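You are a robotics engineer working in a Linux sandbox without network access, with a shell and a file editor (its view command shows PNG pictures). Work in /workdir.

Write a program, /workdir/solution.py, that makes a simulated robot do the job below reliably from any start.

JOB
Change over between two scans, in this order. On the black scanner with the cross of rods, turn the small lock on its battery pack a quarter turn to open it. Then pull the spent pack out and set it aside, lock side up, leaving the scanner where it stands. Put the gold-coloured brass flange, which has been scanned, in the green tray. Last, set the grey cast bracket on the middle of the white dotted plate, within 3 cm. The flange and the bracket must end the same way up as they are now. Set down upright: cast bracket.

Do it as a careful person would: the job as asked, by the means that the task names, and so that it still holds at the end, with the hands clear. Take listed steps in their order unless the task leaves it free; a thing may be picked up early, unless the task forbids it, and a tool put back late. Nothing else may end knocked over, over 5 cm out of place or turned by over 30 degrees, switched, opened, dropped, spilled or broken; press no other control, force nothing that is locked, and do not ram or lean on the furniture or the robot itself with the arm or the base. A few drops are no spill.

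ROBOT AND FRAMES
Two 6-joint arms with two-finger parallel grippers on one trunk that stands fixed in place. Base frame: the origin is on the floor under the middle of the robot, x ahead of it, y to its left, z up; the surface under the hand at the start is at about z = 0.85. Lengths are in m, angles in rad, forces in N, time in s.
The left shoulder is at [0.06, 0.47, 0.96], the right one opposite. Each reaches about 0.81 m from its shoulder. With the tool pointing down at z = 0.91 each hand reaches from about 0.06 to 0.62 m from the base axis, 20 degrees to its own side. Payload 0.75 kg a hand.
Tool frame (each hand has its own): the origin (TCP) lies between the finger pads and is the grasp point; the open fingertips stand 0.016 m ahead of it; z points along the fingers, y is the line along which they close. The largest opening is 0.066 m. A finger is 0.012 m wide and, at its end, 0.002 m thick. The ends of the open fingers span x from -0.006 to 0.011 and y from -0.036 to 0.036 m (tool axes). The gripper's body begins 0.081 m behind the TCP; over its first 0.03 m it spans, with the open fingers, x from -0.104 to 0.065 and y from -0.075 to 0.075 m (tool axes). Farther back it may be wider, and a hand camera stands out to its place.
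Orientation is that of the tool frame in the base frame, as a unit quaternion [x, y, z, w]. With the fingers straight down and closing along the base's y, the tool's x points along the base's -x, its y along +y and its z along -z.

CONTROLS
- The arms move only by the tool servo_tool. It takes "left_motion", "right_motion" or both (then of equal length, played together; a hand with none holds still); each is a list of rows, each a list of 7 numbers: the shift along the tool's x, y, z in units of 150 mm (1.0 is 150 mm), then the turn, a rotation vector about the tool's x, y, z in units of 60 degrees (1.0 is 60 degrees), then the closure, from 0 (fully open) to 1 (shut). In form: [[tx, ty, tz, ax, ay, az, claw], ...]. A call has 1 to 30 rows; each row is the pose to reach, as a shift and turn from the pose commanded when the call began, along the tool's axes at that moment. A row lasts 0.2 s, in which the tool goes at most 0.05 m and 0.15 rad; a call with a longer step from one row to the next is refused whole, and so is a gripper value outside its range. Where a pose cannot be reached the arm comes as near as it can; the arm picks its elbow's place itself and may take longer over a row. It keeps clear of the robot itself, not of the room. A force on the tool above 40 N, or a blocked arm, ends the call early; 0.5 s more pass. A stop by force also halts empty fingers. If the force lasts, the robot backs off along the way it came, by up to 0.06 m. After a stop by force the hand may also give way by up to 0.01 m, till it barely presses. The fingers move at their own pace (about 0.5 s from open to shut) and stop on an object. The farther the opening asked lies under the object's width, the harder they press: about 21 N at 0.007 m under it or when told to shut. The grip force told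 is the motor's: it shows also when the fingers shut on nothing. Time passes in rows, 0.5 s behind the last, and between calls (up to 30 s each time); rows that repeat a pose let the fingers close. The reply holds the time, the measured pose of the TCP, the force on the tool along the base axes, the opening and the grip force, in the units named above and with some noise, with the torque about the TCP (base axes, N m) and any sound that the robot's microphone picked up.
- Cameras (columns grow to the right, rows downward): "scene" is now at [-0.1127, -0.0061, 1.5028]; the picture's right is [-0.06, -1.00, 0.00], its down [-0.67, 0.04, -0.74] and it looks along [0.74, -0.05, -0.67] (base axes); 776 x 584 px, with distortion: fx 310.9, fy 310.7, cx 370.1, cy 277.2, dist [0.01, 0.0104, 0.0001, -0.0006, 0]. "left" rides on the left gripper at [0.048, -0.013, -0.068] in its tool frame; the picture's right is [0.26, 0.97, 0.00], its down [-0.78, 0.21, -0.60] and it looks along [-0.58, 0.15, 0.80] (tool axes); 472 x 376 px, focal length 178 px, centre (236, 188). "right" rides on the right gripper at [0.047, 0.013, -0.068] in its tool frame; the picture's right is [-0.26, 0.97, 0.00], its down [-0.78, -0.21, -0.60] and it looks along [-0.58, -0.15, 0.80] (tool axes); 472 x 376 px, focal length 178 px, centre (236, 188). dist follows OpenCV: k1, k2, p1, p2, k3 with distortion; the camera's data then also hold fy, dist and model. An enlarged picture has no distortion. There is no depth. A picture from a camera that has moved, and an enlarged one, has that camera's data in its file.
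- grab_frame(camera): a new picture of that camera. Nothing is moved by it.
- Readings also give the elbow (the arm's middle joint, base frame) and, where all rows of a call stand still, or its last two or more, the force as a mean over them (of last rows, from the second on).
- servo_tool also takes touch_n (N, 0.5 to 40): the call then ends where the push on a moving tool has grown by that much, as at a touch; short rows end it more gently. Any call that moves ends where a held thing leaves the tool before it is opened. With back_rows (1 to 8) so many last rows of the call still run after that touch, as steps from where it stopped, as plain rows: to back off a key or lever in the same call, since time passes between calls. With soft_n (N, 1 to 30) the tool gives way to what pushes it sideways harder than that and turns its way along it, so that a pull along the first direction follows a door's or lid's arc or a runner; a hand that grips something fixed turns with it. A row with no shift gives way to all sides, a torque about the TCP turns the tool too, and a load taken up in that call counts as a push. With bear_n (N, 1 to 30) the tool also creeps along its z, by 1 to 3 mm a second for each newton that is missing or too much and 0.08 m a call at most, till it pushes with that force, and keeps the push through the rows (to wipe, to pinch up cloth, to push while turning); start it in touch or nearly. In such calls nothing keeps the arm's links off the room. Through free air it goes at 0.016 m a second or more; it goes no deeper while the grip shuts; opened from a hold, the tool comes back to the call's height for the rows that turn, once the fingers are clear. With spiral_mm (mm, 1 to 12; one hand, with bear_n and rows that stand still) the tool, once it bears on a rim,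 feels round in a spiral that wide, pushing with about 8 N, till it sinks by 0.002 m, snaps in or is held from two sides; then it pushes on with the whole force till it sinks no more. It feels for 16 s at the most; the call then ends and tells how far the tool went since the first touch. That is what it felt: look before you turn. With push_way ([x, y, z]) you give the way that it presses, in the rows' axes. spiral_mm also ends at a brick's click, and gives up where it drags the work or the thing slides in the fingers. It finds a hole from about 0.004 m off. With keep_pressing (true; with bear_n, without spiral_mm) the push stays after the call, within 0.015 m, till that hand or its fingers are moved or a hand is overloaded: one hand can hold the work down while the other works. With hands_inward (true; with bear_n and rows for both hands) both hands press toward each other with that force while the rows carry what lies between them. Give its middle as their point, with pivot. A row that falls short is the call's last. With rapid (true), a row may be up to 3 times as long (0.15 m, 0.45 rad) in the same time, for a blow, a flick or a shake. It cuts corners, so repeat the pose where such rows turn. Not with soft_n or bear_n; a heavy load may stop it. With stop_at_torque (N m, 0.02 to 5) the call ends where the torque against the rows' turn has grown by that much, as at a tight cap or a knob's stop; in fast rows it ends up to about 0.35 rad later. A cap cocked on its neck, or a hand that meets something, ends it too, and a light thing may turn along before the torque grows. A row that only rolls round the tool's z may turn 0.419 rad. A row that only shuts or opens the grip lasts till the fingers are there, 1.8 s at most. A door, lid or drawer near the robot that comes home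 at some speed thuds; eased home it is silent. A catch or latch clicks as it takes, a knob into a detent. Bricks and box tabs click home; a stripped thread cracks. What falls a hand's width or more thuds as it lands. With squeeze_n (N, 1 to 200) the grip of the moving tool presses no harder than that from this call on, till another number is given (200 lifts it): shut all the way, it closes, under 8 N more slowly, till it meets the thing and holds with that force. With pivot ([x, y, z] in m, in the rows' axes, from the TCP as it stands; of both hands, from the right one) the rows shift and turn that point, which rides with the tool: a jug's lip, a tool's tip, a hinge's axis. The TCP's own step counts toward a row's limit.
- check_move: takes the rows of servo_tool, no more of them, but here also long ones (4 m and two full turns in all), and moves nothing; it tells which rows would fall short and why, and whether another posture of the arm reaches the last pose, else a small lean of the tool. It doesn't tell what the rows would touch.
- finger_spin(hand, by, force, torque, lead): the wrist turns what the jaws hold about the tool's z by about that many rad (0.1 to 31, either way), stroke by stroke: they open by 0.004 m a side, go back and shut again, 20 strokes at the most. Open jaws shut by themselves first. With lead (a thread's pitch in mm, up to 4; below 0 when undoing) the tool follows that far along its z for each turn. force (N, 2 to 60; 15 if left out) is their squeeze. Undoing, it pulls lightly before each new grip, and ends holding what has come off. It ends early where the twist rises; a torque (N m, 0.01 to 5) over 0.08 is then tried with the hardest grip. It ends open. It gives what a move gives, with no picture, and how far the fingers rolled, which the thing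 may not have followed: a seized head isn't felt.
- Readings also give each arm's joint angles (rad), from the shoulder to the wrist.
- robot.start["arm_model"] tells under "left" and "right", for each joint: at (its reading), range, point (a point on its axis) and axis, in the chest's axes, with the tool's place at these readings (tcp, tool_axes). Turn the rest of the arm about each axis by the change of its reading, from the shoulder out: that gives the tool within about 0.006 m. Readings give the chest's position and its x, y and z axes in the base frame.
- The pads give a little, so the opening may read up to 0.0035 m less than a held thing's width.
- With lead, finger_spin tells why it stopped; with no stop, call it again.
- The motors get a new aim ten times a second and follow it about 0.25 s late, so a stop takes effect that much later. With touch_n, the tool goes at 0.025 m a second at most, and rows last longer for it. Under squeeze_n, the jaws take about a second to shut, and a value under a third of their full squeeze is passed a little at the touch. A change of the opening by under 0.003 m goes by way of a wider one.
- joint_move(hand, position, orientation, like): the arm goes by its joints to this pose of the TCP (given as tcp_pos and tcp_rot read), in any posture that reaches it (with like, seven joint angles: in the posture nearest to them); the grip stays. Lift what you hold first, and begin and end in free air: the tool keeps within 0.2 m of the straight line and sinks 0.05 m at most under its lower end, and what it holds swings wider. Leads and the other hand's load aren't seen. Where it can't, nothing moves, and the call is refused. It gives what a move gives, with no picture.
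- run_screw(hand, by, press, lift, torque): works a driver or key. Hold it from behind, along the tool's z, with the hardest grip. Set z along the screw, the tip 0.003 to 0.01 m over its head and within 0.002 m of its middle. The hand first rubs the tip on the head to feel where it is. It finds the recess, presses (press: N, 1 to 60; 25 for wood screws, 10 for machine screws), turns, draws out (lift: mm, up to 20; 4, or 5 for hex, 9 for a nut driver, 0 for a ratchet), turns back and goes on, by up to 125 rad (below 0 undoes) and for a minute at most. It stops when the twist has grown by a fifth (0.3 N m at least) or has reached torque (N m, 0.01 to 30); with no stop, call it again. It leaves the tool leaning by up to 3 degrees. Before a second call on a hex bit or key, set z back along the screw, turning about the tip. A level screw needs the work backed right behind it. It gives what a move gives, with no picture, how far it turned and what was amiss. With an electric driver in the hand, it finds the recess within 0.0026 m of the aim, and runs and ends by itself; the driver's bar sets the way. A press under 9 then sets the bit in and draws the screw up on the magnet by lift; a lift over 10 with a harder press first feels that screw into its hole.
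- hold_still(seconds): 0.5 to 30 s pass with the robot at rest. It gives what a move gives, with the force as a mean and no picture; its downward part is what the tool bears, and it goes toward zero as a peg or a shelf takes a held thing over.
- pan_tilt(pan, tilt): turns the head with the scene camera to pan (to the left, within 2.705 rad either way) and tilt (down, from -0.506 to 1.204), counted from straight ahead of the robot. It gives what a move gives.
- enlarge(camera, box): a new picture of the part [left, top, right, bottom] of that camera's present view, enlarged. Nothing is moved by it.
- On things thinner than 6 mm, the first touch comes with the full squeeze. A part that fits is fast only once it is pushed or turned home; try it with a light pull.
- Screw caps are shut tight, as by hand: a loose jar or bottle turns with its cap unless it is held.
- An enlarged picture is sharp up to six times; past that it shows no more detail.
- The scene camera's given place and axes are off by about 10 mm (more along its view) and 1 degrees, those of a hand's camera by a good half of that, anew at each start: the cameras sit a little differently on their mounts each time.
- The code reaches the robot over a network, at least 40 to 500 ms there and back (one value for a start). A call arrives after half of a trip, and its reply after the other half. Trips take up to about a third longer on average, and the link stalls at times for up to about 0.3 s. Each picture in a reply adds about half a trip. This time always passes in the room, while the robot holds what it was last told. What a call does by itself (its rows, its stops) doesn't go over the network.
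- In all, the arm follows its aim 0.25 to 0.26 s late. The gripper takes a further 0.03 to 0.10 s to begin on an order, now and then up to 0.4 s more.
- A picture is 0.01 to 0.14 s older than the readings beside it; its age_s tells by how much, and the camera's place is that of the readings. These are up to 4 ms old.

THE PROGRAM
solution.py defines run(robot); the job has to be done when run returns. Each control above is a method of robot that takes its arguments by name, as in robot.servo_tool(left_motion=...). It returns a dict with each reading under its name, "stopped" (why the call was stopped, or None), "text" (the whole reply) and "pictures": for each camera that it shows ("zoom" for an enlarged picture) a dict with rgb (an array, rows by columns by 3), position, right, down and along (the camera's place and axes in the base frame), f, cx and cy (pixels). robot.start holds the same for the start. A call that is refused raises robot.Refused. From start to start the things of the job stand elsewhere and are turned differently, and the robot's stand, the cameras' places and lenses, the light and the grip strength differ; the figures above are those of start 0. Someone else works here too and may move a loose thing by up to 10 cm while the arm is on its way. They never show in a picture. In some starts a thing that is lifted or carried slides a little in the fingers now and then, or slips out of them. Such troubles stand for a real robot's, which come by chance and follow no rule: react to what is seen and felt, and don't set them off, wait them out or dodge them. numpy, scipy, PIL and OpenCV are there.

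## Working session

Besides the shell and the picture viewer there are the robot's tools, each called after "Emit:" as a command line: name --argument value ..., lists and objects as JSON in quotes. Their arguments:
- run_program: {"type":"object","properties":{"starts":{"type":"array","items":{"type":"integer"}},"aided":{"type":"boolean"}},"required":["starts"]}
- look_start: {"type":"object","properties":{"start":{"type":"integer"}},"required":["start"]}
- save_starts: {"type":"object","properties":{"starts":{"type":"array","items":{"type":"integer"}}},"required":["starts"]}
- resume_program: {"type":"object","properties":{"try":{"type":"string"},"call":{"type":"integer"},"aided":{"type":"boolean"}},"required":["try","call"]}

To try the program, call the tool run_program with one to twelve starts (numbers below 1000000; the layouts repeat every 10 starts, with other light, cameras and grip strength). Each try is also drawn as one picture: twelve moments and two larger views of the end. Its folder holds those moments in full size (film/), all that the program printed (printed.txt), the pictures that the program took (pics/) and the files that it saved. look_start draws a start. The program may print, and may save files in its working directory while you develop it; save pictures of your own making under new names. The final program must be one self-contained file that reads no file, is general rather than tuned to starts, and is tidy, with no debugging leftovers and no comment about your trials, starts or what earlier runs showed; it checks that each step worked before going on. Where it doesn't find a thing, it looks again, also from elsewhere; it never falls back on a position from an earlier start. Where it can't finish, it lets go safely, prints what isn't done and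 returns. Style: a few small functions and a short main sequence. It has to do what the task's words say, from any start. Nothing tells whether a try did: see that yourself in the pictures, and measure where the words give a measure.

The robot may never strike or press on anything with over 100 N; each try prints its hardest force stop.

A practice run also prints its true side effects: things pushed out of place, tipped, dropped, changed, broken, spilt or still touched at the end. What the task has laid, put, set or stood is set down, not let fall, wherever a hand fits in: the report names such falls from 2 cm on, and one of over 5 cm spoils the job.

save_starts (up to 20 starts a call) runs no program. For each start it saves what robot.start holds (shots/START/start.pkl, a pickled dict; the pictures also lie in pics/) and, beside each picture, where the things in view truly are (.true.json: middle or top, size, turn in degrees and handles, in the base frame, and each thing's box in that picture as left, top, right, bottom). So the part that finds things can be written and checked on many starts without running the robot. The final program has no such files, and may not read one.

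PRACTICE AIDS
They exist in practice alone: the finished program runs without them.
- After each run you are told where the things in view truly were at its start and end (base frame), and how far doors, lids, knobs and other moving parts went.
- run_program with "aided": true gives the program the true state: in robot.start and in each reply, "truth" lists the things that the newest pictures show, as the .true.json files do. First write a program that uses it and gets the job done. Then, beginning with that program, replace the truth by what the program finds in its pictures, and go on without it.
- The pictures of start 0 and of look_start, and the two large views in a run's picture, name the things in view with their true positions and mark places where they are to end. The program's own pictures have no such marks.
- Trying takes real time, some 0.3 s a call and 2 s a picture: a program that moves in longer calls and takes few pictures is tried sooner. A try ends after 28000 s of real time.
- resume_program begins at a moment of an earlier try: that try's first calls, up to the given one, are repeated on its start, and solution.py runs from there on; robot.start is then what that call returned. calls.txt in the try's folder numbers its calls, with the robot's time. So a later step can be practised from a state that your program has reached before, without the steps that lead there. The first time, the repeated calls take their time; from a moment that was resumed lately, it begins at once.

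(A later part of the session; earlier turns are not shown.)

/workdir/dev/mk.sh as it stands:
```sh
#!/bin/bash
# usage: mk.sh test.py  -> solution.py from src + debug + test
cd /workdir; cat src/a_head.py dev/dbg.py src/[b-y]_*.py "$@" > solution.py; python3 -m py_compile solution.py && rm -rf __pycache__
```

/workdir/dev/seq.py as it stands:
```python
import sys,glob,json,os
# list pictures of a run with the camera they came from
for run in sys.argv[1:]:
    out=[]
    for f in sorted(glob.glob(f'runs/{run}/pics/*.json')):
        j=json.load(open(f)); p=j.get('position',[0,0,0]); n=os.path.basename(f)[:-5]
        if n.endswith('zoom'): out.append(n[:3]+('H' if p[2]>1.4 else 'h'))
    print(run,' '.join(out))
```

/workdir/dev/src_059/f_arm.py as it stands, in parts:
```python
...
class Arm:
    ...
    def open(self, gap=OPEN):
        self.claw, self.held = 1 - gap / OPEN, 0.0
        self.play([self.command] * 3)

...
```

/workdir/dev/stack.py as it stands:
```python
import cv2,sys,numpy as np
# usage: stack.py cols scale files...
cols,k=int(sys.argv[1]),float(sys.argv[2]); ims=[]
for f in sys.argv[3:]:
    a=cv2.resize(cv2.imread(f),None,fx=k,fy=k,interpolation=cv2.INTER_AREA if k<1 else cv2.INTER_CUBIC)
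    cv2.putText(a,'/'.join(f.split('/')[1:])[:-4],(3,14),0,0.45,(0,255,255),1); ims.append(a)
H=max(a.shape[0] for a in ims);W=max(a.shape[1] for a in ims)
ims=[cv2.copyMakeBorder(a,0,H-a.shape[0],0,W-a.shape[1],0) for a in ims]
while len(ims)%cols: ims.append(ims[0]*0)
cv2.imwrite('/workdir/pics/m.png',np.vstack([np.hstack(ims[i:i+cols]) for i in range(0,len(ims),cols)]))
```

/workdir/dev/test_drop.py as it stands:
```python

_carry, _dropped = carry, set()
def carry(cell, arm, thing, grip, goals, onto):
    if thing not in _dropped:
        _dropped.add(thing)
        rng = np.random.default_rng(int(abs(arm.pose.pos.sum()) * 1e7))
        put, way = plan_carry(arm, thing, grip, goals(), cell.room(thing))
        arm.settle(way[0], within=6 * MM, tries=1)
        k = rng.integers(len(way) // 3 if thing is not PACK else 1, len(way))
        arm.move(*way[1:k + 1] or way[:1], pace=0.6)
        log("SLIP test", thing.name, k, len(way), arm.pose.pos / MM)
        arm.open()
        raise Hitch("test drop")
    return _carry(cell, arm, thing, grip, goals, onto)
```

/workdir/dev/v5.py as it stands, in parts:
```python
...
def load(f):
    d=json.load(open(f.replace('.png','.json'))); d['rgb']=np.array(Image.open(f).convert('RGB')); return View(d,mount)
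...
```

Emit:
run_program --starts '[412,413,414,415,416,417,418,419,420,421,422,425]'

```text
start 412: the program ran to its end; ended at 285 s after 176 calls; force stops 0; side effects: none; picture: runs/059_start412/film.png
truly, at the start (base frame, m): scanner battery lock middle [0.614, 0.343, 0.992], turned to 0.0 degrees (shut 0.0, open 90.0); laser scanner middle [0.653, 0.334, 0.939], turned 78.0 degrees; brass flange middle [0.54, -0.19, 0.886], turned 0.0 degrees; pass tray top [0.418, 0.056, 0.854], turned 5.0 degrees; cast bracket middle [0.365, -0.224, 0.882], turned 61.0 degrees; calibration plate middle [0.54, -0.19, 0.858], turned 0.0 degrees; upright monitor middle [0.54, 0.561, 1.185], turned 0.0 degrees; parts tray middle [0.418, 0.056, 0.872], turned 5.0 degrees
truly, at the end (base frame, m): scanner battery lock middle [0.505, 0.289, 0.885], turned to 90.0 degrees (shut 0.0, open 90.0); laser scanner middle [0.652, 0.336, 0.939], turned 79.0 degrees; brass flange middle [0.397, 0.06, 0.874], turned 14.0 degrees; cast bracket middle [0.539, -0.188, 0.898], turned 34.0 degrees; calibration plate middle [0.54, -0.19, 0.858], turned 0.0 degrees; upright monitor middle [0.54, 0.561, 1.185], turned 0.0 degrees
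truly, parts that move: scanner battery lock turns from 0 (shut) to 90 (open) degrees: 0 at the start, 0 to 90 on the way, 90 at the end; scan button slides from 0 (shut) to 3 (open) mm: -0 at the start, -0 to -0 on the way, -0 at the end; clear button slides from 0 (shut) to 3 (open) mm: -0 at the start, -0 to -0 on the way, -0 at the end; cell top drawer slides from 0 (shut) to 400 (open) mm: 0 at the start, 0 to 0 on the way, 0 at the end
The change-over is done.

start 413: the program ran to its end; ended at 386 s after 170 calls; force stops 0; side effects: none; picture: runs/059_start413/film.png
truly, at the start (base frame, m): scanner battery lock middle [0.586, 0.345, 0.992], turned to 0.0 degrees (shut 0.0, open 90.0); laser scanner middle [0.616, 0.32, 0.939], turned 49.0 degrees; brass flange middle [0.54, -0.09, 0.886], turned 0.0 degrees; pass tray top [0.503, 0.097, 0.854], turned -177.0 degrees; cast bracket middle [0.374, -0.142, 0.882], turned -66.0 degrees; calibration plate middle [0.54, -0.09, 0.858], turned 0.0 degrees; upright monitor middle [0.54, 0.661, 1.185], turned 0.0 degrees; parts tray middle [0.503, 0.097, 0.872], turned -177.0 degrees
truly, at the end (base frame, m): scanner battery lock middle [0.463, 0.353, 0.885], turned to 88.0 degrees (shut 0.0, open 90.0); laser scanner middle [0.618, 0.322, 0.939], turned 54.0 degrees; brass flange middle [0.475, 0.069, 0.874], turned -6.0 degrees; pass tray top [0.507, 0.094, 0.854], turned -176.0 degrees; cast bracket middle [0.548, -0.092, 0.898], turned 37.0 degrees; calibration plate middle [0.54, -0.09, 0.858], turned 0.0 degrees; battery pack middle [0.453, 0.356, 0.865], turned 71.0 degrees
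truly, parts that move: scanner battery lock turns from 0 (shut) to 90 (open) degrees: 0 at the start, 0 to 88 on the way, 88 at the end; mode dial turns from -55 (shut) to 55 (open) degrees: -55 at the start, -55 to -55 on the way, -55 at the end; scan button slides from 0 (shut) to 3 (open) mm: -0 at the start, -0 to -0 on the way, -0 at the end; clear button slides from 0 (shut) to 3 (open) mm: -0 at the start, -0 to -0 on the way, -0 at the end; print button slides from 0 (shut) to 3 (open) mm: -0 at the start, -0 to -0 on the way, -0 at the end; light button slides from 0 (shut) to 3 (open) mm: -0 at the start, -0 to -0 on the way, -0 at the end; cell top drawer slides from 0 (shut) to 400 (open) mm: 0 at the start, 0 to 0 on the way, 0 at the end
The change-over is done.

start 414: the program ran to its end; ended at 336 s after 209 calls; force stops 0; side effects: none; picture: runs/059_start414/film.png
truly, at the start (base frame, m): scanner battery lock middle [0.589, 0.229, 0.992], turned to 0.0 degrees (shut 0.0, open 90.0); laser scanner middle [0.611, 0.196, 0.939], turned 33.0 degrees; brass flange middle [0.54, -0.19, 0.886], turned 0.0 degrees; pass tray top [0.366, -0.058, 0.854], turned -97.0 degrees; cast bracket middle [0.356, -0.239, 0.882], turned -91.0 degrees; calibration plate middle [0.54, -0.19, 0.858], turned 0.0 degrees; parts tray middle [0.366, -0.058, 0.872], turned -97.0 degrees; upright monitor middle [0.54, 0.561, 1.185], turned 0.0 degrees
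truly, at the end (base frame, m): scanner battery lock middle [0.486, 0.173, 0.885], turned to 90.0 degrees (shut 0.0, open 90.0); laser scanner middle [0.611, 0.203, 0.939], turned 40.0 degrees; brass flange middle [0.374, -0.057, 0.874], turned 36.0 degrees; pass tray top [0.366, -0.058, 0.854], turned -97.0 degrees; cast bracket middle [0.55, -0.19, 0.898], turned 26.0 degrees; calibration plate middle [0.54, -0.19, 0.858], turned 0.0 degrees; upright monitor middle [0.54, 0.561, 1.185], turned 0.0 degrees
truly, parts that move: scanner battery lock turns from 0 (shut) to 90 (open) degrees: 0 at the start, 0 to 90 on the way, 90 at the end; scan button slides from 0 (shut) to 3 (open) mm: -0 at the start, -0 to -0 on the way, -0 at the end; clear button slides from 0 (shut) to 3 (open) mm: -0 at the start, -0 to -0 on the way, -0 at the end; cell top drawer slides from 0 (shut) to 400 (open) mm: 0 at the start, 0 to 0 on the way, 0 at the end
The change-over is done.

start 415: the program ran to its end; ended at 378 s after 177 calls; force stops 0; side effects: none; picture: runs/059_start415/film.png
truly, at the start (base frame, m): scanner battery lock middle [0.617, 0.201, 0.992], turned to 0.0 degrees (shut 0.0, open 90.0); laser scanner middle [0.656, 0.209, 0.939], turned 102.0 degrees; brass flange middle [0.54, -0.19, 0.886], turned 0.0 degrees; pass tray top [0.375, 0.005, 0.854], turned -107.0 degrees; cast bracket middle [0.333, -0.206, 0.882], turned 116.0 degrees; calibration plate middle [0.54, -0.19, 0.858], turned 0.0 degrees; upright monitor middle [0.54, 0.561, 1.185], turned 0.0 degrees; parts tray middle [0.375, 0.005, 0.872], turned -107.0 degrees
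truly, at the end (base frame, m): scanner battery lock middle [0.508, 0.155, 0.885], turned to 90.0 degrees (shut 0.0, open 90.0); laser scanner middle [0.654, 0.208, 0.939], turned 104.0 degrees; brass flange middle [0.381, -0.004, 0.874], turned 39.0 degrees; pass tray top [0.375, 0.005, 0.854], turned -107.0 degrees; cast bracket middle [0.544, -0.187, 0.898], turned 28.0 degrees; calibration plate middle [0.54, -0.19, 0.858], turned 0.0 degrees
truly, parts that move: scanner battery lock turns from 0 (shut) to 90 (open) degrees: 0 at the start, 0 to 90 on the way, 90 at the end; scan button slides from 0 (shut) to 3 (open) mm: -0 at the start, -0 to -0 on the way, -0 at the end; clear button slides from 0 (shut) to 3 (open) mm: -0 at the start, -0 to -0 on the way, -0 at the end
The change-over is done.

start 416: the simulator could not run this start; take another

start 417: the simulator could not run this start; take another

start 418: the program ran to its end; ended at 322 s after 174 calls; force stops 0; side effects: none; picture: runs/059_start418/film.png
truly, at the start (base frame, m): scanner battery lock middle [0.576, 0.33, 0.992], turned to 0.0 degrees (shut 0.0, open 90.0); laser scanner middle [0.603, 0.3, 0.939], turned 43.0 degrees; brass flange middle [0.54, -0.19, 0.886], turned 0.0 degrees; pass tray top [0.564, 0.017, 0.854], turned -116.0 degrees; cast bracket middle [0.33, -0.32, 0.882], turned 12.0 degrees; calibration plate middle [0.54, -0.19, 0.858], turned 0.0 degrees; upright monitor middle [0.539, 0.562, 1.185], turned -2.0 degrees; parts tray middle [0.564, 0.017, 0.872], turned -116.0 degrees
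truly, at the end (base frame, m): scanner battery lock middle [0.463, 0.289, 0.885], turned to 90.0 degrees (shut 0.0, open 90.0); laser scanner middle [0.603, 0.304, 0.939], turned 47.0 degrees; brass flange middle [0.546, -0.015, 0.874], turned -14.0 degrees; pass tray top [0.564, 0.017, 0.854], turned -116.0 degrees; cast bracket middle [0.534, -0.19, 0.898], turned 36.0 degrees; calibration plate middle [0.54, -0.19, 0.858], turned 0.0 degrees; battery pack middle [0.453, 0.293, 0.865], turned 68.0 degrees
truly, parts that move: scanner battery lock turns from 0 (shut) to 90 (open) degrees: 0 at the start, 0 to 90 on the way, 90 at the end; clear button slides from 0 (shut) to 3 (open) mm: -0 at the start, -0 to -0 on the way, -0 at the end; scan button slides from 0 (shut) to 3 (open) mm: -0 at the start, -0 to -0 on the way, -0 at the end; cell top drawer slides from 0 (shut) to 400 (open) mm: 0 at the start, 0 to 0 on the way, 0 at the end
The change-over is done.

start 419: the program ran to its end; ended at 337 s after 179 calls; force stops 0; side effects: none; picture: runs/059_start419/film.png
truly, at the start (base frame, m): scanner battery lock middle [0.622, 0.292, 0.992], turned to 0.0 degrees (shut 0.0, open 90.0); laser scanner middle [0.661, 0.284, 0.939], turned 79.0 degrees; brass flange middle [0.54, -0.09, 0.886], turned 0.0 degrees; pass tray top [0.414, 0.144, 0.854], turned 41.0 degrees; cast bracket middle [0.425, -0.195, 0.882], turned -2.0 degrees; calibration plate middle [0.54, -0.09, 0.858], turned 0.0 degrees; upright monitor middle [0.54, 0.661, 1.185], turned 0.0 degrees; parts tray middle [0.414, 0.144, 0.872], turned 41.0 degrees
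truly, at the end (base frame, m): scanner battery lock middle [0.503, 0.323, 0.885], turned to 90.0 degrees (shut 0.0, open 90.0); laser scanner middle [0.66, 0.284, 0.939], turned 78.0 degrees; brass flange middle [0.406, 0.104, 0.874], turned 66.0 degrees; pass tray top [0.421, 0.142, 0.854], turned 42.0 degrees; cast bracket middle [0.545, -0.089, 0.898], turned 40.0 degrees; calibration plate middle [0.54, -0.09, 0.858], turned 0.0 degrees; parts tray middle [0.421, 0.142, 0.872], turned 42.0 degrees; battery pack middle [0.492, 0.319, 0.865], turned 110.0 degrees
truly, parts that move: scanner battery lock turns from 0 (shut) to 90 (open) degrees: 0 at the start, 0 to 90 on the way, 90 at the end; scan button slides from 0 (shut) to 3 (open) mm: -0 at the start, -0 to -0 on the way, -0 at the end; clear button slides from 0 (shut) to 3 (open) mm: -0 at the start, -0 to -0 on the way, -0 at the end; print button slides from 0 (shut) to 3 (open) mm: -0 at the start, -0 to -0 on the way, -0 at the end; mode dial turns from -55 (shut) to 55 (open) degrees: -55 at the start, -55 to -55 on the way, -55 at the end; light button slides from 0 (shut) to 3 (open) mm: -0 at the start, -0 to -0 on the way, -0 at the end; cell top drawer slides from 0 (shut) to 400 (open) mm: 0 at the start, 0 to 0 on the way, 0 at the end
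The change-over is done.

start 420: the program ran to its end; ended at 350 s after 176 calls; force stops 0; side effects: none; picture: runs/059_start420/film.png
truly, at the start (base frame, m): scanner battery lock middle [0.692, 0.276, 0.992], turned to 0.0 degrees (shut 0.0, open 90.0); laser scanner middle [0.652, 0.279, 0.939], turned -94.0 degrees; brass flange middle [0.54, -0.09, 0.886], turned 0.0 degrees; pass tray top [0.395, 0.114, 0.854], turned 167.0 degrees; cast bracket middle [0.376, -0.219, 0.882], turned 174.0 degrees; calibration plate middle [0.54, -0.09, 0.858], turned 0.0 degrees; upright monitor middle [0.54, 0.663, 1.185], turned -2.0 degrees; parts tray middle [0.395, 0.114, 0.872], turned 167.0 degrees
truly, at the end (base frame, m): scanner battery lock middle [0.509, 0.298, 0.885], turned to 90.0 degrees (shut 0.0, open 90.0); laser scanner middle [0.653, 0.28, 0.939], turned -95.0 degrees; brass flange middle [0.437, 0.101, 0.874], turned -4.0 degrees; pass tray top [0.395, 0.114, 0.854], turned 167.0 degrees; cast bracket middle [0.542, -0.085, 0.898], turned 40.0 degrees; calibration plate middle [0.54, -0.09, 0.858], turned 0.0 degrees; parts tray middle [0.395, 0.114, 0.872], turned 167.0 degrees
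truly, parts that move: scanner battery lock turns from 0 (shut) to 90 (open) degrees: 0 at the start, 0 to 90 on the way, 90 at the end; mode dial turns from -55 (shut) to 55 (open) degrees: -55 at the start, -55 to -55 on the way, -55 at the end; scan button slides from 0 (shut) to 3 (open) mm: -0 at the start, -0 to -0 on the way, -0 at the end; clear button slides from 0 (shut) to 3 (open) mm: -0 at the start, -0 to -0 on the way, -0 at the end; print button slides from 0 (shut) to 3 (open) mm: -0 at the start, -0 to -0 on the way, -0 at the end; light button slides from 0 (shut) to 3 (open) mm: -0 at the start, -0 to -0 on the way, -0 at the end; cell top drawer slides from 0 (shut) to 400 (open) mm: 0 at the start, 0 to 0 on the way, 0 at the end
The change-over is done.

start 421: the program ran to its end; ended at 390 s after 220 calls; force stops 0; side effects: none; picture: runs/059_start421/film.png
truly, at the start (base frame, m): scanner battery lock middle [0.604, 0.372, 0.992], turned to 0.0 degrees (shut 0.0, open 90.0); laser scanner middle [0.6, 0.332, 0.939], turned -6.0 degrees; brass flange middle [0.54, -0.09, 0.886], turned 0.0 degrees; pass tray top [0.383, 0.128, 0.854], turned 9.0 degrees; cast bracket middle [0.33, -0.141, 0.882], turned -63.0 degrees; calibration plate middle [0.54, -0.09, 0.858], turned 0.0 degrees; upright monitor middle [0.54, 0.661, 1.185], turned 0.0 degrees; scan button middle [0.622, -0.6, 0.904], slid to -0.0 (shut 0.0, open 0.003); clear button middle [0.622, -0.645, 0.904], slid to -0.0 (shut 0.0, open 0.003)
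truly, at the end (base frame, m): scanner battery lock middle [0.484, 0.371, 0.885], turned to 90.0 degrees (shut 0.0, open 90.0); laser scanner middle [0.601, 0.332, 0.939], turned -5.0 degrees; brass flange middle [0.344, 0.111, 0.874], turned 22.0 degrees; pass tray top [0.383, 0.128, 0.854], turned 9.0 degrees; cast bracket middle [0.536, -0.085, 0.898], turned 39.0 degrees; calibration plate middle [0.54, -0.09, 0.858], turned 0.0 degrees; parts tray middle [0.383, 0.128, 0.872], turned 9.0 degrees; battery pack middle [0.488, 0.382, 0.865], turned -16.0 degrees
truly, parts that move: scanner battery lock turns from 0 (shut) to 90 (open) degrees: 0 at the start, 0 to 90 on the way, 90 at the end; scan button slides from 0 (shut) to 3 (open) mm: -0 at the start, -0 to -0 on the way, -0 at the end; clear button slides from 0 (shut) to 3 (open) mm: -0 at the start, -0 to -0 on the way, -0 at the end; mode dial turns from -55 (shut) to 55 (open) degrees: -55 at the start, -55 to -55 on the way, -55 at the end; print button slides from 0 (shut) to 3 (open) mm: -0 at the start, -0 to -0 on the way, -0 at the end; light button slides from 0 (shut) to 3 (open) mm: -0 at the start, -0 to -0 on the way, -0 at the end; cell top drawer slides from 0 (shut) to 400 (open) mm: 0 at the start, 0 to 0 on the way, 0 at the end
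The change-over is done.

start 422: the program ran to its end; ended at 329 s after 174 calls; force stops 0; side effects: none; picture: runs/059_start422/film.png
truly, at the start (base frame, m): scanner battery lock middle [0.614, 0.343, 0.992], turned to 0.0 degrees (shut 0.0, open 90.0); laser scanner middle [0.653, 0.334, 0.939], turned 78.0 degrees; brass flange middle [0.54, -0.19, 0.886], turned 0.0 degrees; pass tray top [0.418, 0.056, 0.854], turned 5.0 degrees; cast bracket middle [0.365, -0.224, 0.882], turned 61.0 degrees; calibration plate middle [0.54, -0.19, 0.858], turned 0.0 degrees; upright monitor middle [0.54, 0.561, 1.185], turned 0.0 degrees
truly, at the end (base frame, m): scanner battery lock middle [0.505, 0.307, 0.885], turned to 90.0 degrees (shut 0.0, open 90.0); laser scanner middle [0.654, 0.337, 0.939], turned 81.0 degrees; brass flange middle [0.386, 0.057, 0.874], turned 15.0 degrees; pass tray top [0.418, 0.056, 0.854], turned 5.0 degrees; cast bracket middle [0.545, -0.189, 0.898], turned 32.0 degrees; calibration plate middle [0.54, -0.19, 0.858], turned 0.0 degrees; upright monitor middle [0.54, 0.561, 1.185], turned 0.0 degrees; battery pack middle [0.495, 0.311, 0.865], turned 69.0 degrees
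truly, parts that move: scanner battery lock turns from 0 (shut) to 90 (open) degrees: 0 at the start, 0 to 90 on the way, 90 at the end; scan button slides from 0 (shut) to 3 (open) mm: -0 at the start, -0 to -0 on the way, -0 at the end; clear button slides from 0 (shut) to 3 (open) mm: -0 at the start, -0 to -0 on the way, -0 at the end; cell top drawer slides from 0 (shut) to 400 (open) mm: 0 at the start, 0 to 0 on the way, 0 at the end
The change-over is done.

start 425: the program ran to its end; ended at 459 s after 222 calls; force stops 0; side effects: none; picture: runs/059_start425/film.png
truly, at the start (base frame, m): scanner battery lock middle [0.617, 0.201, 0.992], turned to 0.0 degrees (shut 0.0, open 90.0); laser scanner middle [0.656, 0.209, 0.939], turned 102.0 degrees; brass flange middle [0.54, -0.19, 0.886], turned 0.0 degrees; pass tray top [0.375, 0.005, 0.854], turned -107.0 degrees; cast bracket middle [0.333, -0.206, 0.882], turned 116.0 degrees; calibration plate middle [0.54, -0.19, 0.858], turned 0.0 degrees; upright monitor middle [0.534, 0.562, 1.185], turned -8.0 degrees; parts tray middle [0.375, 0.005, 0.872], turned -107.0 degrees
truly, at the end (base frame, m): scanner battery lock middle [0.509, 0.174, 0.885], turned to 90.0 degrees (shut 0.0, open 90.0); laser scanner middle [0.655, 0.209, 0.939], turned 102.0 degrees; brass flange middle [0.375, -0.011, 0.874], turned 39.0 degrees; pass tray top [0.376, 0.005, 0.854], turned -107.0 degrees; cast bracket middle [0.55, -0.195, 0.898], turned 27.0 degrees; calibration plate middle [0.54, -0.19, 0.858], turned 0.0 degrees; upright monitor middle [0.534, 0.562, 1.185], turned -8.0 degrees
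truly, parts that move: scanner battery lock turns from 0 (shut) to 90 (open) degrees: 0 at the start, 0 to 90 on the way, 90 at the end; scan button slides from 0 (shut) to 3 (open) mm: -0 at the start, -0 to -0 on the way, -0 at the end; clear button slides from 0 (shut) to 3 (open) mm: -0 at the start, -0 to -0 on the way, -0 at the end
The change-over is done.
```

```bash
cd /workdir; cmp solution.py dev/final_059.py && echo "solution is the tested clean build"; for s in 412 413 414 415 418 419 420 421 422 425; do echo -n "$s "; awk '{printf "%s", substr($4,1,1)}' runs/059_start$s/calls.txt; echo; done; python3 dev/seq.py 059_start413 059_start414 059_start419 059_start421 059_start425
```

```text
solution is the tested clean build
412 sssgesssgessphgeeessegessgegessssssssssssgegesssphgeeephgeeeeephgeeephgeeeeeessegessgesssssssssssssgeseesegessgesssssseeeeessssssgesseeeeesegessgesssssseeeeesseeeeessssssgessee
413 sssgesssgessphgeeessegessgegesssssssssssssgegesssphgeeephgeeeeephgeeephgeeeesssegessgesssssssssssssgeseesegessgessssssesssssssgesseeessseegessgesssssssseeeeessssssgesssee
414 sssgessgessphgeeessegesssgegesssssssssssssgegeeeessegessgegessssssssssssgegesssphgeeephgeeeeephgeeephgeeeessegessssgesssssssssssssssssssgeseessegessgessssssessssssssgeseeeesegessgessssssseeeeessesssssssgesssee
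415 sssssgessgessphgeeessegessgegesssssssssssssssgegesssphgeeeeephgeeeeephgeeephgeeeesssegesssgessssssssssssssgeseesegessgessssssseesssssssgesseeeeeesegessgesssssseeeeessssssgesssee
418 sssgesssgessphgeeesssegessgegessssssssssssgegesssphgeeephgeeeeephgeeephgeeeesssegessgessssssssssssssgeseesegessgessssssesssssssgesseeeeeeesegessgesssssseeeeesseesssssssgessee
419 sssgessssgessphgeeessegessssgegessssssssssssssssssgegesssphgeeephgeeeeephgeeephgeeeessegesssgesssssssssssssgeseeseeeegesssgessssssssseessssssgesseeeeesegessgesssssseessssssgesssee
420 sssgesssgessphgeeesssegessgegesssssssssssssssgegesssphgeeephgeeeeephgeeephgeeeeeesssegessgessssssssssssssssgeseesegessgessssssesssssssgesseeesssegessgesssssssseesssssssgessseee
421 sssgessgessphgeeessegessgegesssssssssssssgegesssphgeeephgeeeeephgeeephgeeeesssegesssgessssssssssssssgeseesegessgesssssssssseesssssssgesseeeesseeeeegessgesssssssseesssssssgessseeessseegesssgesssssssseeeeessssssssgesseeeee
422 sssgessgessphgeeessegessgegesssssssssssssgegesssphgeeeeephgeeeephgeeephgeeeeeessegesssgesssssssssssssgeseesegessgesssssseeeeessssssgesseeeeeeeeeseegessgesssssseessssssgesssee
425 sssssgesssgessphgeeessegessgegessssssssssssssssgegesssphgeeeeephgeeeeephgeeephgeeeessseegessssgessssssssssssssgeseeesegessgesssssseeeeessssssgeseeeeeeesegessgesssssseeeeessssssgessseeeeesssegesssgesssssseeeeesssssssgesssee
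059_start413 006h 013h 021H 022H 023H 028H 030h 035h 037h 057h 060h 070H 071H 072H 077H 078H 079H 081H 082H 086H 087H 088H 092H 093H 094H 096H 101H 104h 108h 126h 128H 129H 132H 134h 138h 146H 156h 160H 161H 162H 167H 168H 170h 174h 185H 186H 187H 188H 189H 198h 203H 204H
059_start414 006h 011h 018H 019H 020H 024H 026h 033h 035h 054h 056h 057H 058H 059H 063H 065h 070h 072h 089h 092h 102H 103H 104H 108H 109H 110H 112H 113H 117H 118H 119H 123H 124H 125H 127H 131H 133h 139h 163h 166H 167H 170H 172h 177h 185H 195h 198H 199H 200H 201H 203H 205h 210h 219H 220H 221H 222H 223H 226H 236h 241H 242H
059_start419 006h 015h 023H 024H 025H 029H 032h 039h 041h 066h 068h 078H 079H 080H 084H 085H 086H 088H 089H 093H 094H 095H 099H 100H 101H 103H 107H 109h 115h 133h 135H 136H 139H 140H 141H 142H 144h 149h 161H 162H 171h 174H 175H 176H 177H 178H 181H 183h 187h 195H 196H 205h 210H 211H
059_start421 006h 011h 018H 019H 020H 025H 027h 032h 034h 053h 055h 065H 066H 067H 072H 073H 074H 076H 077H 081H 082H 083H 087H 088H 090H 091H 097H 099h 104h 123h 125H 126H 129H 131h 135h 148H 149H 159h 163H 164H 165H 166H 170H 171H 172H 173H 174H 176h 180h 190H 191H 201h 206H 207H 208H 213H 214H 216h 222h 231H 232H 233H 234H 235H 246h 250H 251H 252H 253H 254H
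059_start425 010h 017h 024H 025H 026H 030H 032h 037h 040h 063h 065h 075H 076H 077H 078H 079H 084H 085H 086H 088H 089H 093H 094H 095H 099H 100H 101H 103H 108H 109H 111h 118h 137h 139H 140H 141H 144H 146h 150h 158H 159H 160H 161H 162H 171h 174H 175H 176H 177H 178H 179H 180H 182H 184h 189h 197H 198H 199H 200H 201H 209h 214H 215H 216H 217H 218H 223H 225h 231h 238H 239H 240H 241H 242H 252h 257H 258H
```

Emit:
save_starts --starts '[425]'

```text
shots/425: start.pkl, pics/000_scene.true.json, pics/000_right.true.json, pics/000_left.true.json
```

```bash
cd /workdir; grep -o '"name": "upright monitor"[^}]*' shots/425/pics/*.true.json | cut -c1-260; python3 - <<'E'
import json,glob
for f in glob.glob('shots/425/pics/*.true.json'):
    d=json.load(open(f)); L=d if isinstance(d,list) else d.get('things',d)
    print(f, [t for t in (L if isinstance(L,list) else L.items()) if 'monitor' in str(t)])
E
A=runs/059_start421/pics; B=runs/059_start425/pics; C=runs/059_start413/pics; D=runs/059_start419/pics; E=runs/059_start414/pics; python3 dev/stack.py 4 0.55 $A/201_zoom.png $A/206_zoom.png $A/254_zoom.png $E/056_zoom.png $B/209_zoom.png $B/214_zoom.png $B/257_zoom.png $E/092_zoom.png $C/146_zoom.png $C/156_zoom.png $D/161_zoom.png $D/171_zoom.png
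```

```text
shots/425/pics/000_left.true.json:"name": "upright monitor", "centre": [0.534, 0.562, 1.185], "size": [0.37, 0.168, 0.671], "yaw": -8.0, "tilt": 0, "foot_top_z": [0.85, 1.521], "box": [0, 33, 156, 253]
shots/425/pics/000_right.true.json:"name": "upright monitor", "centre": [0.534, 0.562, 1.185], "size": [0.37, 0.168, 0.671], "yaw": -8.0, "tilt": 0, "foot_top_z": [0.85, 1.521]
shots/425/pics/000_scene.true.json:"name": "upright monitor", "centre": [0.534, 0.562, 1.185], "size": [0.37, 0.168, 0.671], "yaw": -8.0, "tilt": 0, "foot_top_z": [0.85, 1.521], "box": [-74, -56, 215, 252]
shots/425/pics/000_scene.true.json [{'name': 'upright monitor', 'centre': [0.534, 0.562, 1.185], 'size': [0.37, 0.168, 0.671], 'yaw': -8.0, 'tilt': 0, 'foot_top_z': [0.85, 1.521], 'box': [-74, -56, 215, 252]}]
shots/425/pics/000_right.true.json [{'name': 'upright monitor', 'centre': [0.534, 0.562, 1.185], 'size': [0.37, 0.168, 0.671], 'yaw': -8.0, 'tilt': 0, 'foot_top_z': [0.85, 1.521]}]
shots/425/pics/000_left.true.json [{'name': 'upright monitor', 'centre': [0.534, 0.562, 1.185], 'size': [0.37, 0.168, 0.671], 'yaw': -8.0, 'tilt': 0, 'foot_top_z': [0.85, 1.521], 'box': [0, 33, 156, 253]}]
```

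View /workdir/pics/m.png

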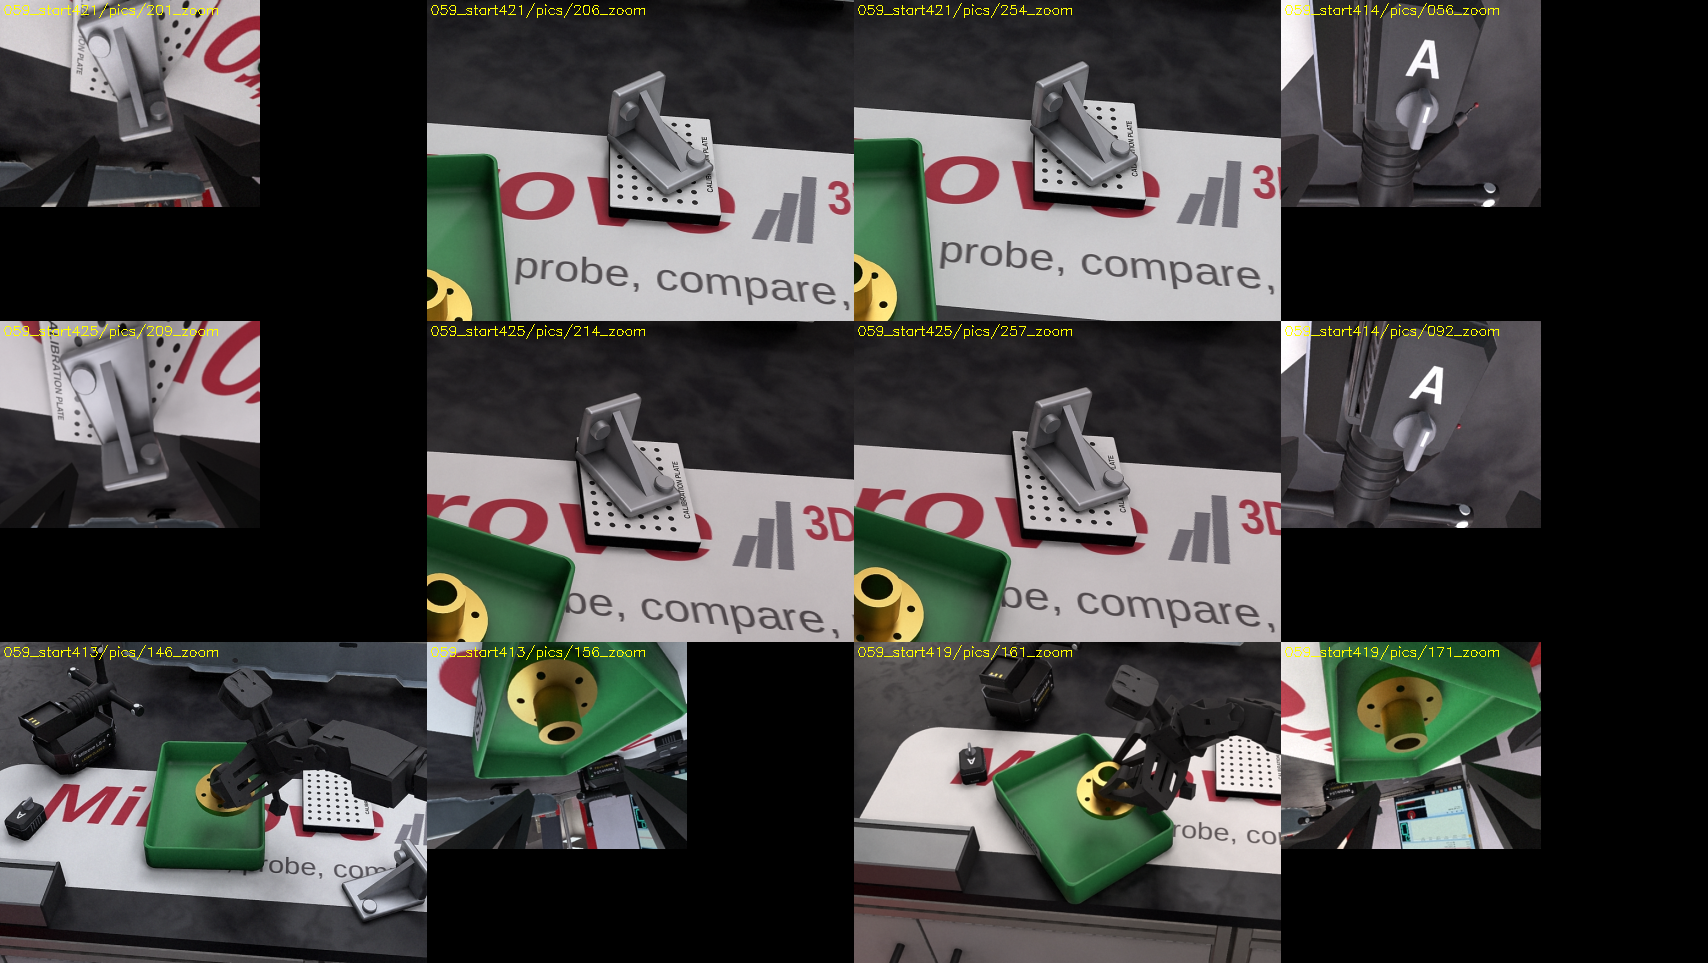

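```bash
cd /workdir; dev/mk.sh dev/test_drop.py
```

```text
(no output)
```

Emit:
run_program --starts '[430,431,432,433,434,435,436,437,438,439]'

```text
start 430: the program ran to its end; ended at 281 s after 125 calls; force stops 0; side effects: scanner/cap tipped; picture: runs/061_start430/film.png
truly, at the start (base frame, m): scanner battery lock middle [0.692, 0.276, 0.992], turned to 0.0 degrees (shut 0.0, open 90.0); laser scanner middle [0.652, 0.279, 0.939], turned -94.0 degrees; brass flange middle [0.54, -0.09, 0.886], turned 0.0 degrees; pass tray top [0.395, 0.114, 0.854], turned 167.0 degrees; cast bracket middle [0.376, -0.219, 0.882], turned 174.0 degrees; calibration plate middle [0.54, -0.09, 0.858], turned 0.0 degrees; upright monitor middle [0.54, 0.661, 1.185], turned 0.0 degrees; parts tray middle [0.395, 0.114, 0.872], turned 167.0 degrees
truly, at the end (base frame, m): scanner battery lock middle [0.682, 0.048, 0.868], turned to 89.3 degrees (shut 0.0, open 90.0); laser scanner middle [0.652, 0.279, 0.939], turned -95.0 degrees; brass flange middle [0.54, -0.09, 0.886], turned 0.0 degrees; pass tray top [0.395, 0.114, 0.854], turned 167.0 degrees; cast bracket middle [0.376, -0.219, 0.882], turned 174.0 degrees; calibration plate middle [0.54, -0.09, 0.858], turned 0.0 degrees; parts tray middle [0.395, 0.114, 0.872], turned 167.0 degrees
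truly, parts that move: scanner battery lock turns from 0 (shut) to 90 (open) degrees: 0 at the start, 0 to 90 on the way, 89.3 at the end; clear button slides from 0 (shut) to 3 (open) mm: -0 at the start, -0 to -0 on the way, -0 at the end; print button slides from 0 (shut) to 3 (open) mm: -0 at the start, -0 to -0 on the way, -0 at the end; mode dial turns from -55 (shut) to 55 (open) degrees: -55 at the start, -55 to -55 on the way, -55 at the end; light button slides from 0 (shut) to 3 (open) mm: -0 at the start, -0 to -0 on the way, -0 at the end; scan button slides from 0 (shut) to 3 (open) mm: -0 at the start, -0 to -0 on the way, -0 at the end
Stopped: the battery pack is out of reach. Not done: setting the pack aside, putting the flange in the tray, setting the bracket on the plate.

start 431: the program ran to its end; ended at 625 s after 297 calls; force stops 0; side effects: none; picture: runs/061_start431/film.png
truly, at the start (base frame, m): scanner battery lock middle [0.604, 0.372, 0.992], turned to 0.0 degrees (shut 0.0, open 90.0); laser scanner middle [0.6, 0.332, 0.939], turned -6.0 degrees; brass flange middle [0.54, -0.09, 0.886], turned 0.0 degrees; pass tray top [0.383, 0.128, 0.854], turned 9.0 degrees; cast bracket middle [0.33, -0.141, 0.882], turned -63.0 degrees; calibration plate middle [0.54, -0.09, 0.858], turned 0.0 degrees; upright monitor middle [0.54, 0.661, 1.185], turned 0.0 degrees; scan button middle [0.622, -0.6, 0.904], slid to -0.0 (shut 0.0, open 0.003); clear button middle [0.622, -0.645, 0.904], slid to -0.0 (shut 0.0, open 0.003)
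truly, at the end (base frame, m): scanner battery lock middle [0.517, 0.434, 0.885], turned to 90.0 degrees (shut 0.0, open 90.0); laser scanner middle [0.6, 0.333, 0.939], turned -5.0 degrees; brass flange middle [0.386, 0.108, 0.874], turned 65.0 degrees; pass tray top [0.383, 0.128, 0.854], turned 9.0 degrees; cast bracket middle [0.536, -0.085, 0.898], turned 39.0 degrees; calibration plate middle [0.54, -0.09, 0.858], turned 0.0 degrees; parts tray middle [0.383, 0.128, 0.872], turned 9.0 degrees
truly, parts that move: scanner battery lock turns from 0 (shut) to 90 (open) degrees: 0 at the start, 0 to 90 on the way, 90 at the end; scan button slides from 0 (shut) to 3 (open) mm: -0 at the start, -0 to -0 on the way, -0 at the end; clear button slides from 0 (shut) to 3 (open) mm: -0 at the start, -0 to -0 on the way, -0 at the end; print button slides from 0 (shut) to 3 (open) mm: -0 at the start, -0 to -0 on the way, -0 at the end; mode dial turns from -55 (shut) to 55 (open) degrees: -55 at the start, -55 to -55 on the way, -55 at the end; light button slides from 0 (shut) to 3 (open) mm: -0 at the start, -0 to -0 on the way, -0 at the end; cell top drawer slides from 0 (shut) to 400 (open) mm: 0 at the start, 0 to 0 on the way, 0 at the end
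The change-over is done.

start 432: the program ran to its end; ended at 440 s after 272 calls; force stops 0; side effects: none; picture: runs/061_start432/film.png
truly, at the start (base frame, m): scanner battery lock middle [0.614, 0.343, 0.992], turned to 0.0 degrees (shut 0.0, open 90.0); laser scanner middle [0.653, 0.334, 0.939], turned 78.0 degrees; brass flange middle [0.54, -0.19, 0.886], turned 0.0 degrees; pass tray top [0.418, 0.056, 0.854], turned 5.0 degrees; cast bracket middle [0.365, -0.224, 0.882], turned 61.0 degrees; calibration plate middle [0.54, -0.19, 0.858], turned 0.0 degrees; parts tray middle [0.418, 0.056, 0.872], turned 5.0 degrees; upright monitor middle [0.54, 0.561, 1.185], turned 0.0 degrees
truly, at the end (base frame, m): scanner battery lock middle [0.503, 0.368, 0.885], turned to 90.0 degrees (shut 0.0, open 90.0); laser scanner middle [0.654, 0.338, 0.939], turned 82.0 degrees; brass flange middle [0.433, 0.08, 0.874], turned 95.0 degrees; pass tray top [0.418, 0.058, 0.854], turned 5.0 degrees; cast bracket middle [0.545, -0.194, 0.898], turned 32.0 degrees; calibration plate middle [0.541, -0.19, 0.858], turned 0.0 degrees; battery pack middle [0.492, 0.37, 0.865], turned 77.0 degrees; upright monitor middle [0.54, 0.561, 1.185], turned 0.0 degrees
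truly, parts that move: scanner battery lock turns from 0 (shut) to 90 (open) degrees: 0 at the start, 0 to 90 on the way, 90 at the end; scan button slides from 0 (shut) to 3 (open) mm: -0 at the start, -0 to -0 on the way, -0 at the end; clear button slides from 0 (shut) to 3 (open) mm: -0 at the start, -0 to -0 on the way, -0 at the end; cell top drawer slides from 0 (shut) to 400 (open) mm: 0 at the start, 0 to 0 on the way, 0 at the end
The change-over is done.

start 433: the simulator could not run this start; take another

start 434: the simulator could not run this start; take another

start 435: the program ran to its end; ended at 556 s after 291 calls; force stops 0; side effects: flange spare was dropped, not set down; brass flange was let fall 6 cm into its place; picture: runs/061_start435/film.png
truly, at the start (base frame, m): scanner battery lock middle [0.617, 0.201, 0.992], turned to 0.0 degrees (shut 0.0, open 90.0); laser scanner middle [0.656, 0.209, 0.939], turned 102.0 degrees; brass flange middle [0.54, -0.19, 0.886], turned 0.0 degrees; pass tray top [0.375, 0.005, 0.854], turned -107.0 degrees; cast bracket middle [0.333, -0.206, 0.882], turned 116.0 degrees; calibration plate middle [0.54, -0.19, 0.858], turned 0.0 degrees; upright monitor middle [0.54, 0.561, 1.185], turned 0.0 degrees; parts tray middle [0.375, 0.005, 0.872], turned -107.0 degrees
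truly, at the end (base frame, m): scanner battery lock middle [0.521, 0.274, 0.885], turned to 90.0 degrees (shut 0.0, open 90.0); laser scanner middle [0.655, 0.206, 0.939], turned 105.0 degrees; brass flange middle [0.378, -0.007, 0.874], turned 55.0 degrees; pass tray top [0.372, 0.007, 0.854], turned -107.0 degrees; cast bracket middle [0.539, -0.188, 0.898], turned 28.0 degrees; calibration plate middle [0.54, -0.19, 0.858], turned 0.0 degrees
truly, parts that move: scanner battery lock turns from 0 (shut) to 90 (open) degrees: 0 at the start, 0 to 90 on the way, 90 at the end; scan button slides from 0 (shut) to 3 (open) mm: -0 at the start, -0 to -0 on the way, -0 at the end; clear button slides from 0 (shut) to 3 (open) mm: -0 at the start, -0 to -0 on the way, -0 at the end
The change-over is done.

start 436: the program ran to its end; ended at 752 s after 326 calls; force stops 0; side effects: none; picture: runs/061_start436/film.png
truly, at the start (base frame, m): scanner battery lock middle [0.669, 0.354, 0.992], turned to 0.0 degrees (shut 0.0, open 90.0); laser scanner middle [0.709, 0.354, 0.939], turned 90.0 degrees; brass flange middle [0.59, -0.14, 0.886], turned 0.0 degrees; pass tray top [0.622, 0.075, 0.854], turned 143.0 degrees; cast bracket middle [0.448, -0.246, 0.882], turned 148.0 degrees; calibration plate middle [0.59, -0.14, 0.858], turned 0.0 degrees; upright monitor middle [0.59, 0.612, 1.185], turned -2.0 degrees
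truly, at the end (base frame, m): scanner battery lock middle [0.585, 0.267, 0.885], turned to 90.0 degrees (shut 0.0, open 90.0); laser scanner middle [0.708, 0.352, 0.939], turned 90.0 degrees; brass flange middle [0.59, 0.103, 0.874], turned 9.0 degrees; pass tray top [0.622, 0.075, 0.854], turned 143.0 degrees; cast bracket middle [0.592, -0.134, 0.898], turned 36.0 degrees; calibration plate middle [0.59, -0.14, 0.858], turned 0.0 degrees
truly, parts that move: scanner battery lock turns from 0 (shut) to 90 (open) degrees: 0 at the start, 0 to 90 on the way, 90 at the end; scan button slides from 0 (shut) to 3 (open) mm: -0 at the start, -0 to -0 on the way, -0 at the end; clear button slides from 0 (shut) to 3 (open) mm: -0 at the start, -0 to -0 on the way, -0 at the end; cell top drawer slides from 0 (shut) to 400 (open) mm: 0 at the start, 0 to 0 on the way, 0 at the end
The change-over is done.

start 437: the program ran to its end; ended at 586 s after 283 calls; force stops 0; side effects: tray pass was pushed out of place; picture: runs/061_start437/film.png
truly, at the start (base frame, m): scanner battery lock middle [0.712, 0.226, 0.992], turned to 0.0 degrees (shut 0.0, open 90.0); laser scanner middle [0.752, 0.229, 0.939], turned 95.0 degrees; brass flange middle [0.54, -0.29, 0.886], turned 0.0 degrees; pass tray top [0.525, -0.045, 0.854], turned -34.0 degrees; cast bracket middle [0.339, -0.253, 0.882], turned 84.0 degrees; calibration plate middle [0.54, -0.29, 0.858], turned 0.0 degrees; upright monitor middle [0.54, 0.464, 1.185], turned -3.0 degrees; parts tray middle [0.525, -0.045, 0.872], turned -34.0 degrees
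truly, at the end (base frame, m): scanner battery lock middle [0.601, 0.167, 0.885], turned to 87.5 degrees (shut 0.0, open 90.0); laser scanner middle [0.751, 0.225, 0.939], turned 99.0 degrees; brass flange middle [0.516, 0.017, 0.874], turned 27.0 degrees; pass tray top [0.551, 0.009, 0.854], turned -27.0 degrees; cast bracket middle [0.544, -0.286, 0.898], turned 19.0 degrees; calibration plate middle [0.54, -0.29, 0.858], turned 0.0 degrees; upright monitor middle [0.54, 0.464, 1.185], turned -3.0 degrees
truly, parts that move: scanner battery lock turns from 0 (shut) to 90 (open) degrees: 0 at the start, 0 to 88.1 on the way, 87.5 at the end
The change-over is done.

start 438: the program ran to its end; ended at 371 s after 200 calls; force stops 0; side effects: flange spare was dropped, not set down; brass flange was let fall 5 cm into its place; picture: runs/061_start438/film.png
truly, at the start (base frame, m): scanner battery lock middle [0.576, 0.33, 0.992], turned to 0.0 degrees (shut 0.0, open 90.0); laser scanner middle [0.603, 0.3, 0.939], turned 43.0 degrees; brass flange middle [0.54, -0.19, 0.886], turned 0.0 degrees; pass tray top [0.564, 0.017, 0.854], turned -116.0 degrees; cast bracket middle [0.33, -0.32, 0.882], turned 12.0 degrees; calibration plate middle [0.54, -0.19, 0.858], turned 0.0 degrees; upright monitor middle [0.54, 0.561, 1.185], turned 0.0 degrees; parts tray middle [0.564, 0.017, 0.872], turned -116.0 degrees
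truly, at the end (base frame, m): scanner battery lock middle [0.521, 0.457, 0.885], turned to 90.0 degrees (shut 0.0, open 90.0); laser scanner middle [0.603, 0.301, 0.939], turned 43.0 degrees; brass flange middle [0.563, -0.064, 0.894], turned -1.0 degrees; pass tray top [0.564, 0.014, 0.854], turned -116.0 degrees; cast bracket middle [0.33, -0.32, 0.882], turned 12.0 degrees; calibration plate middle [0.54, -0.19, 0.858], turned 0.0 degrees; upright monitor middle [0.534, 0.574, 1.185], turned -9.0 degrees
truly, parts that move: scanner battery lock turns from 0 (shut) to 90 (open) degrees: 0 at the start, 0 to 90 on the way, 90 at the end; scan button slides from 0 (shut) to 3 (open) mm: -0 at the start, -0 to -0 on the way, -0 at the end; clear button slides from 0 (shut) to 3 (open) mm: -0 at the start, -0 to -0 on the way, -0 at the end; cell left door turns from 0 (shut) to 105 (open) degrees: 0 at the start, 0 to 0 on the way, 0 at the end
Stopped: the flange is out of reach. Not done: putting the flange in the tray, setting the bracket on the plate.

start 439: the program ran to its end; ended at 743 s after 362 calls; force stops 0; side effects: none; picture: runs/061_start439/film.png
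truly, at the start (base frame, m): scanner battery lock middle [0.622, 0.292, 0.992], turned to 0.0 degrees (shut 0.0, open 90.0); laser scanner middle [0.661, 0.284, 0.939], turned 79.0 degrees; brass flange middle [0.54, -0.09, 0.886], turned 0.0 degrees; pass tray top [0.414, 0.144, 0.854], turned 41.0 degrees; cast bracket middle [0.425, -0.195, 0.882], turned -2.0 degrees; calibration plate middle [0.54, -0.09, 0.858], turned 0.0 degrees; upright monitor middle [0.54, 0.661, 1.185], turned 0.0 degrees; parts tray middle [0.414, 0.144, 0.872], turned 41.0 degrees
truly, at the end (base frame, m): scanner battery lock middle [0.542, 0.022, 0.885], turned to 90.0 degrees (shut 0.0, open 90.0); laser scanner middle [0.66, 0.287, 0.939], turned 81.0 degrees; brass flange middle [0.421, 0.142, 0.874], turned 75.0 degrees; pass tray top [0.423, 0.153, 0.854], turned 38.0 degrees; cast bracket middle [0.534, -0.087, 0.898], turned 41.0 degrees; calibration plate middle [0.54, -0.09, 0.858], turned 0.0 degrees; parts tray middle [0.423, 0.153, 0.872], turned 38.0 degrees
truly, parts that move: scanner battery lock turns from 0 (shut) to 90 (open) degrees: 0 at the start, 0 to 90 on the way, 90 at the end; scan button slides from 0 (shut) to 3 (open) mm: -0 at the start, -0 to -0 on the way, -0 at the end; clear button slides from 0 (shut) to 3 (open) mm: -0 at the start, -0 to -0 on the way, -0 at the end; print button slides from 0 (shut) to 3 (open) mm: -0 at the start, -0 to -0 on the way, -0 at the end; mode dial turns from -55 (shut) to 55 (open) degrees: -55 at the start, -55 to -55 on the way, -55 at the end; light button slides from 0 (shut) to 3 (open) mm: -0 at the start, -0 to -0 on the way, -0 at the end; cell top drawer slides from 0 (shut) to 400 (open) mm: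 0 at the start, 0 to 0 on the way, 0 at the end
The change-over is done.
```

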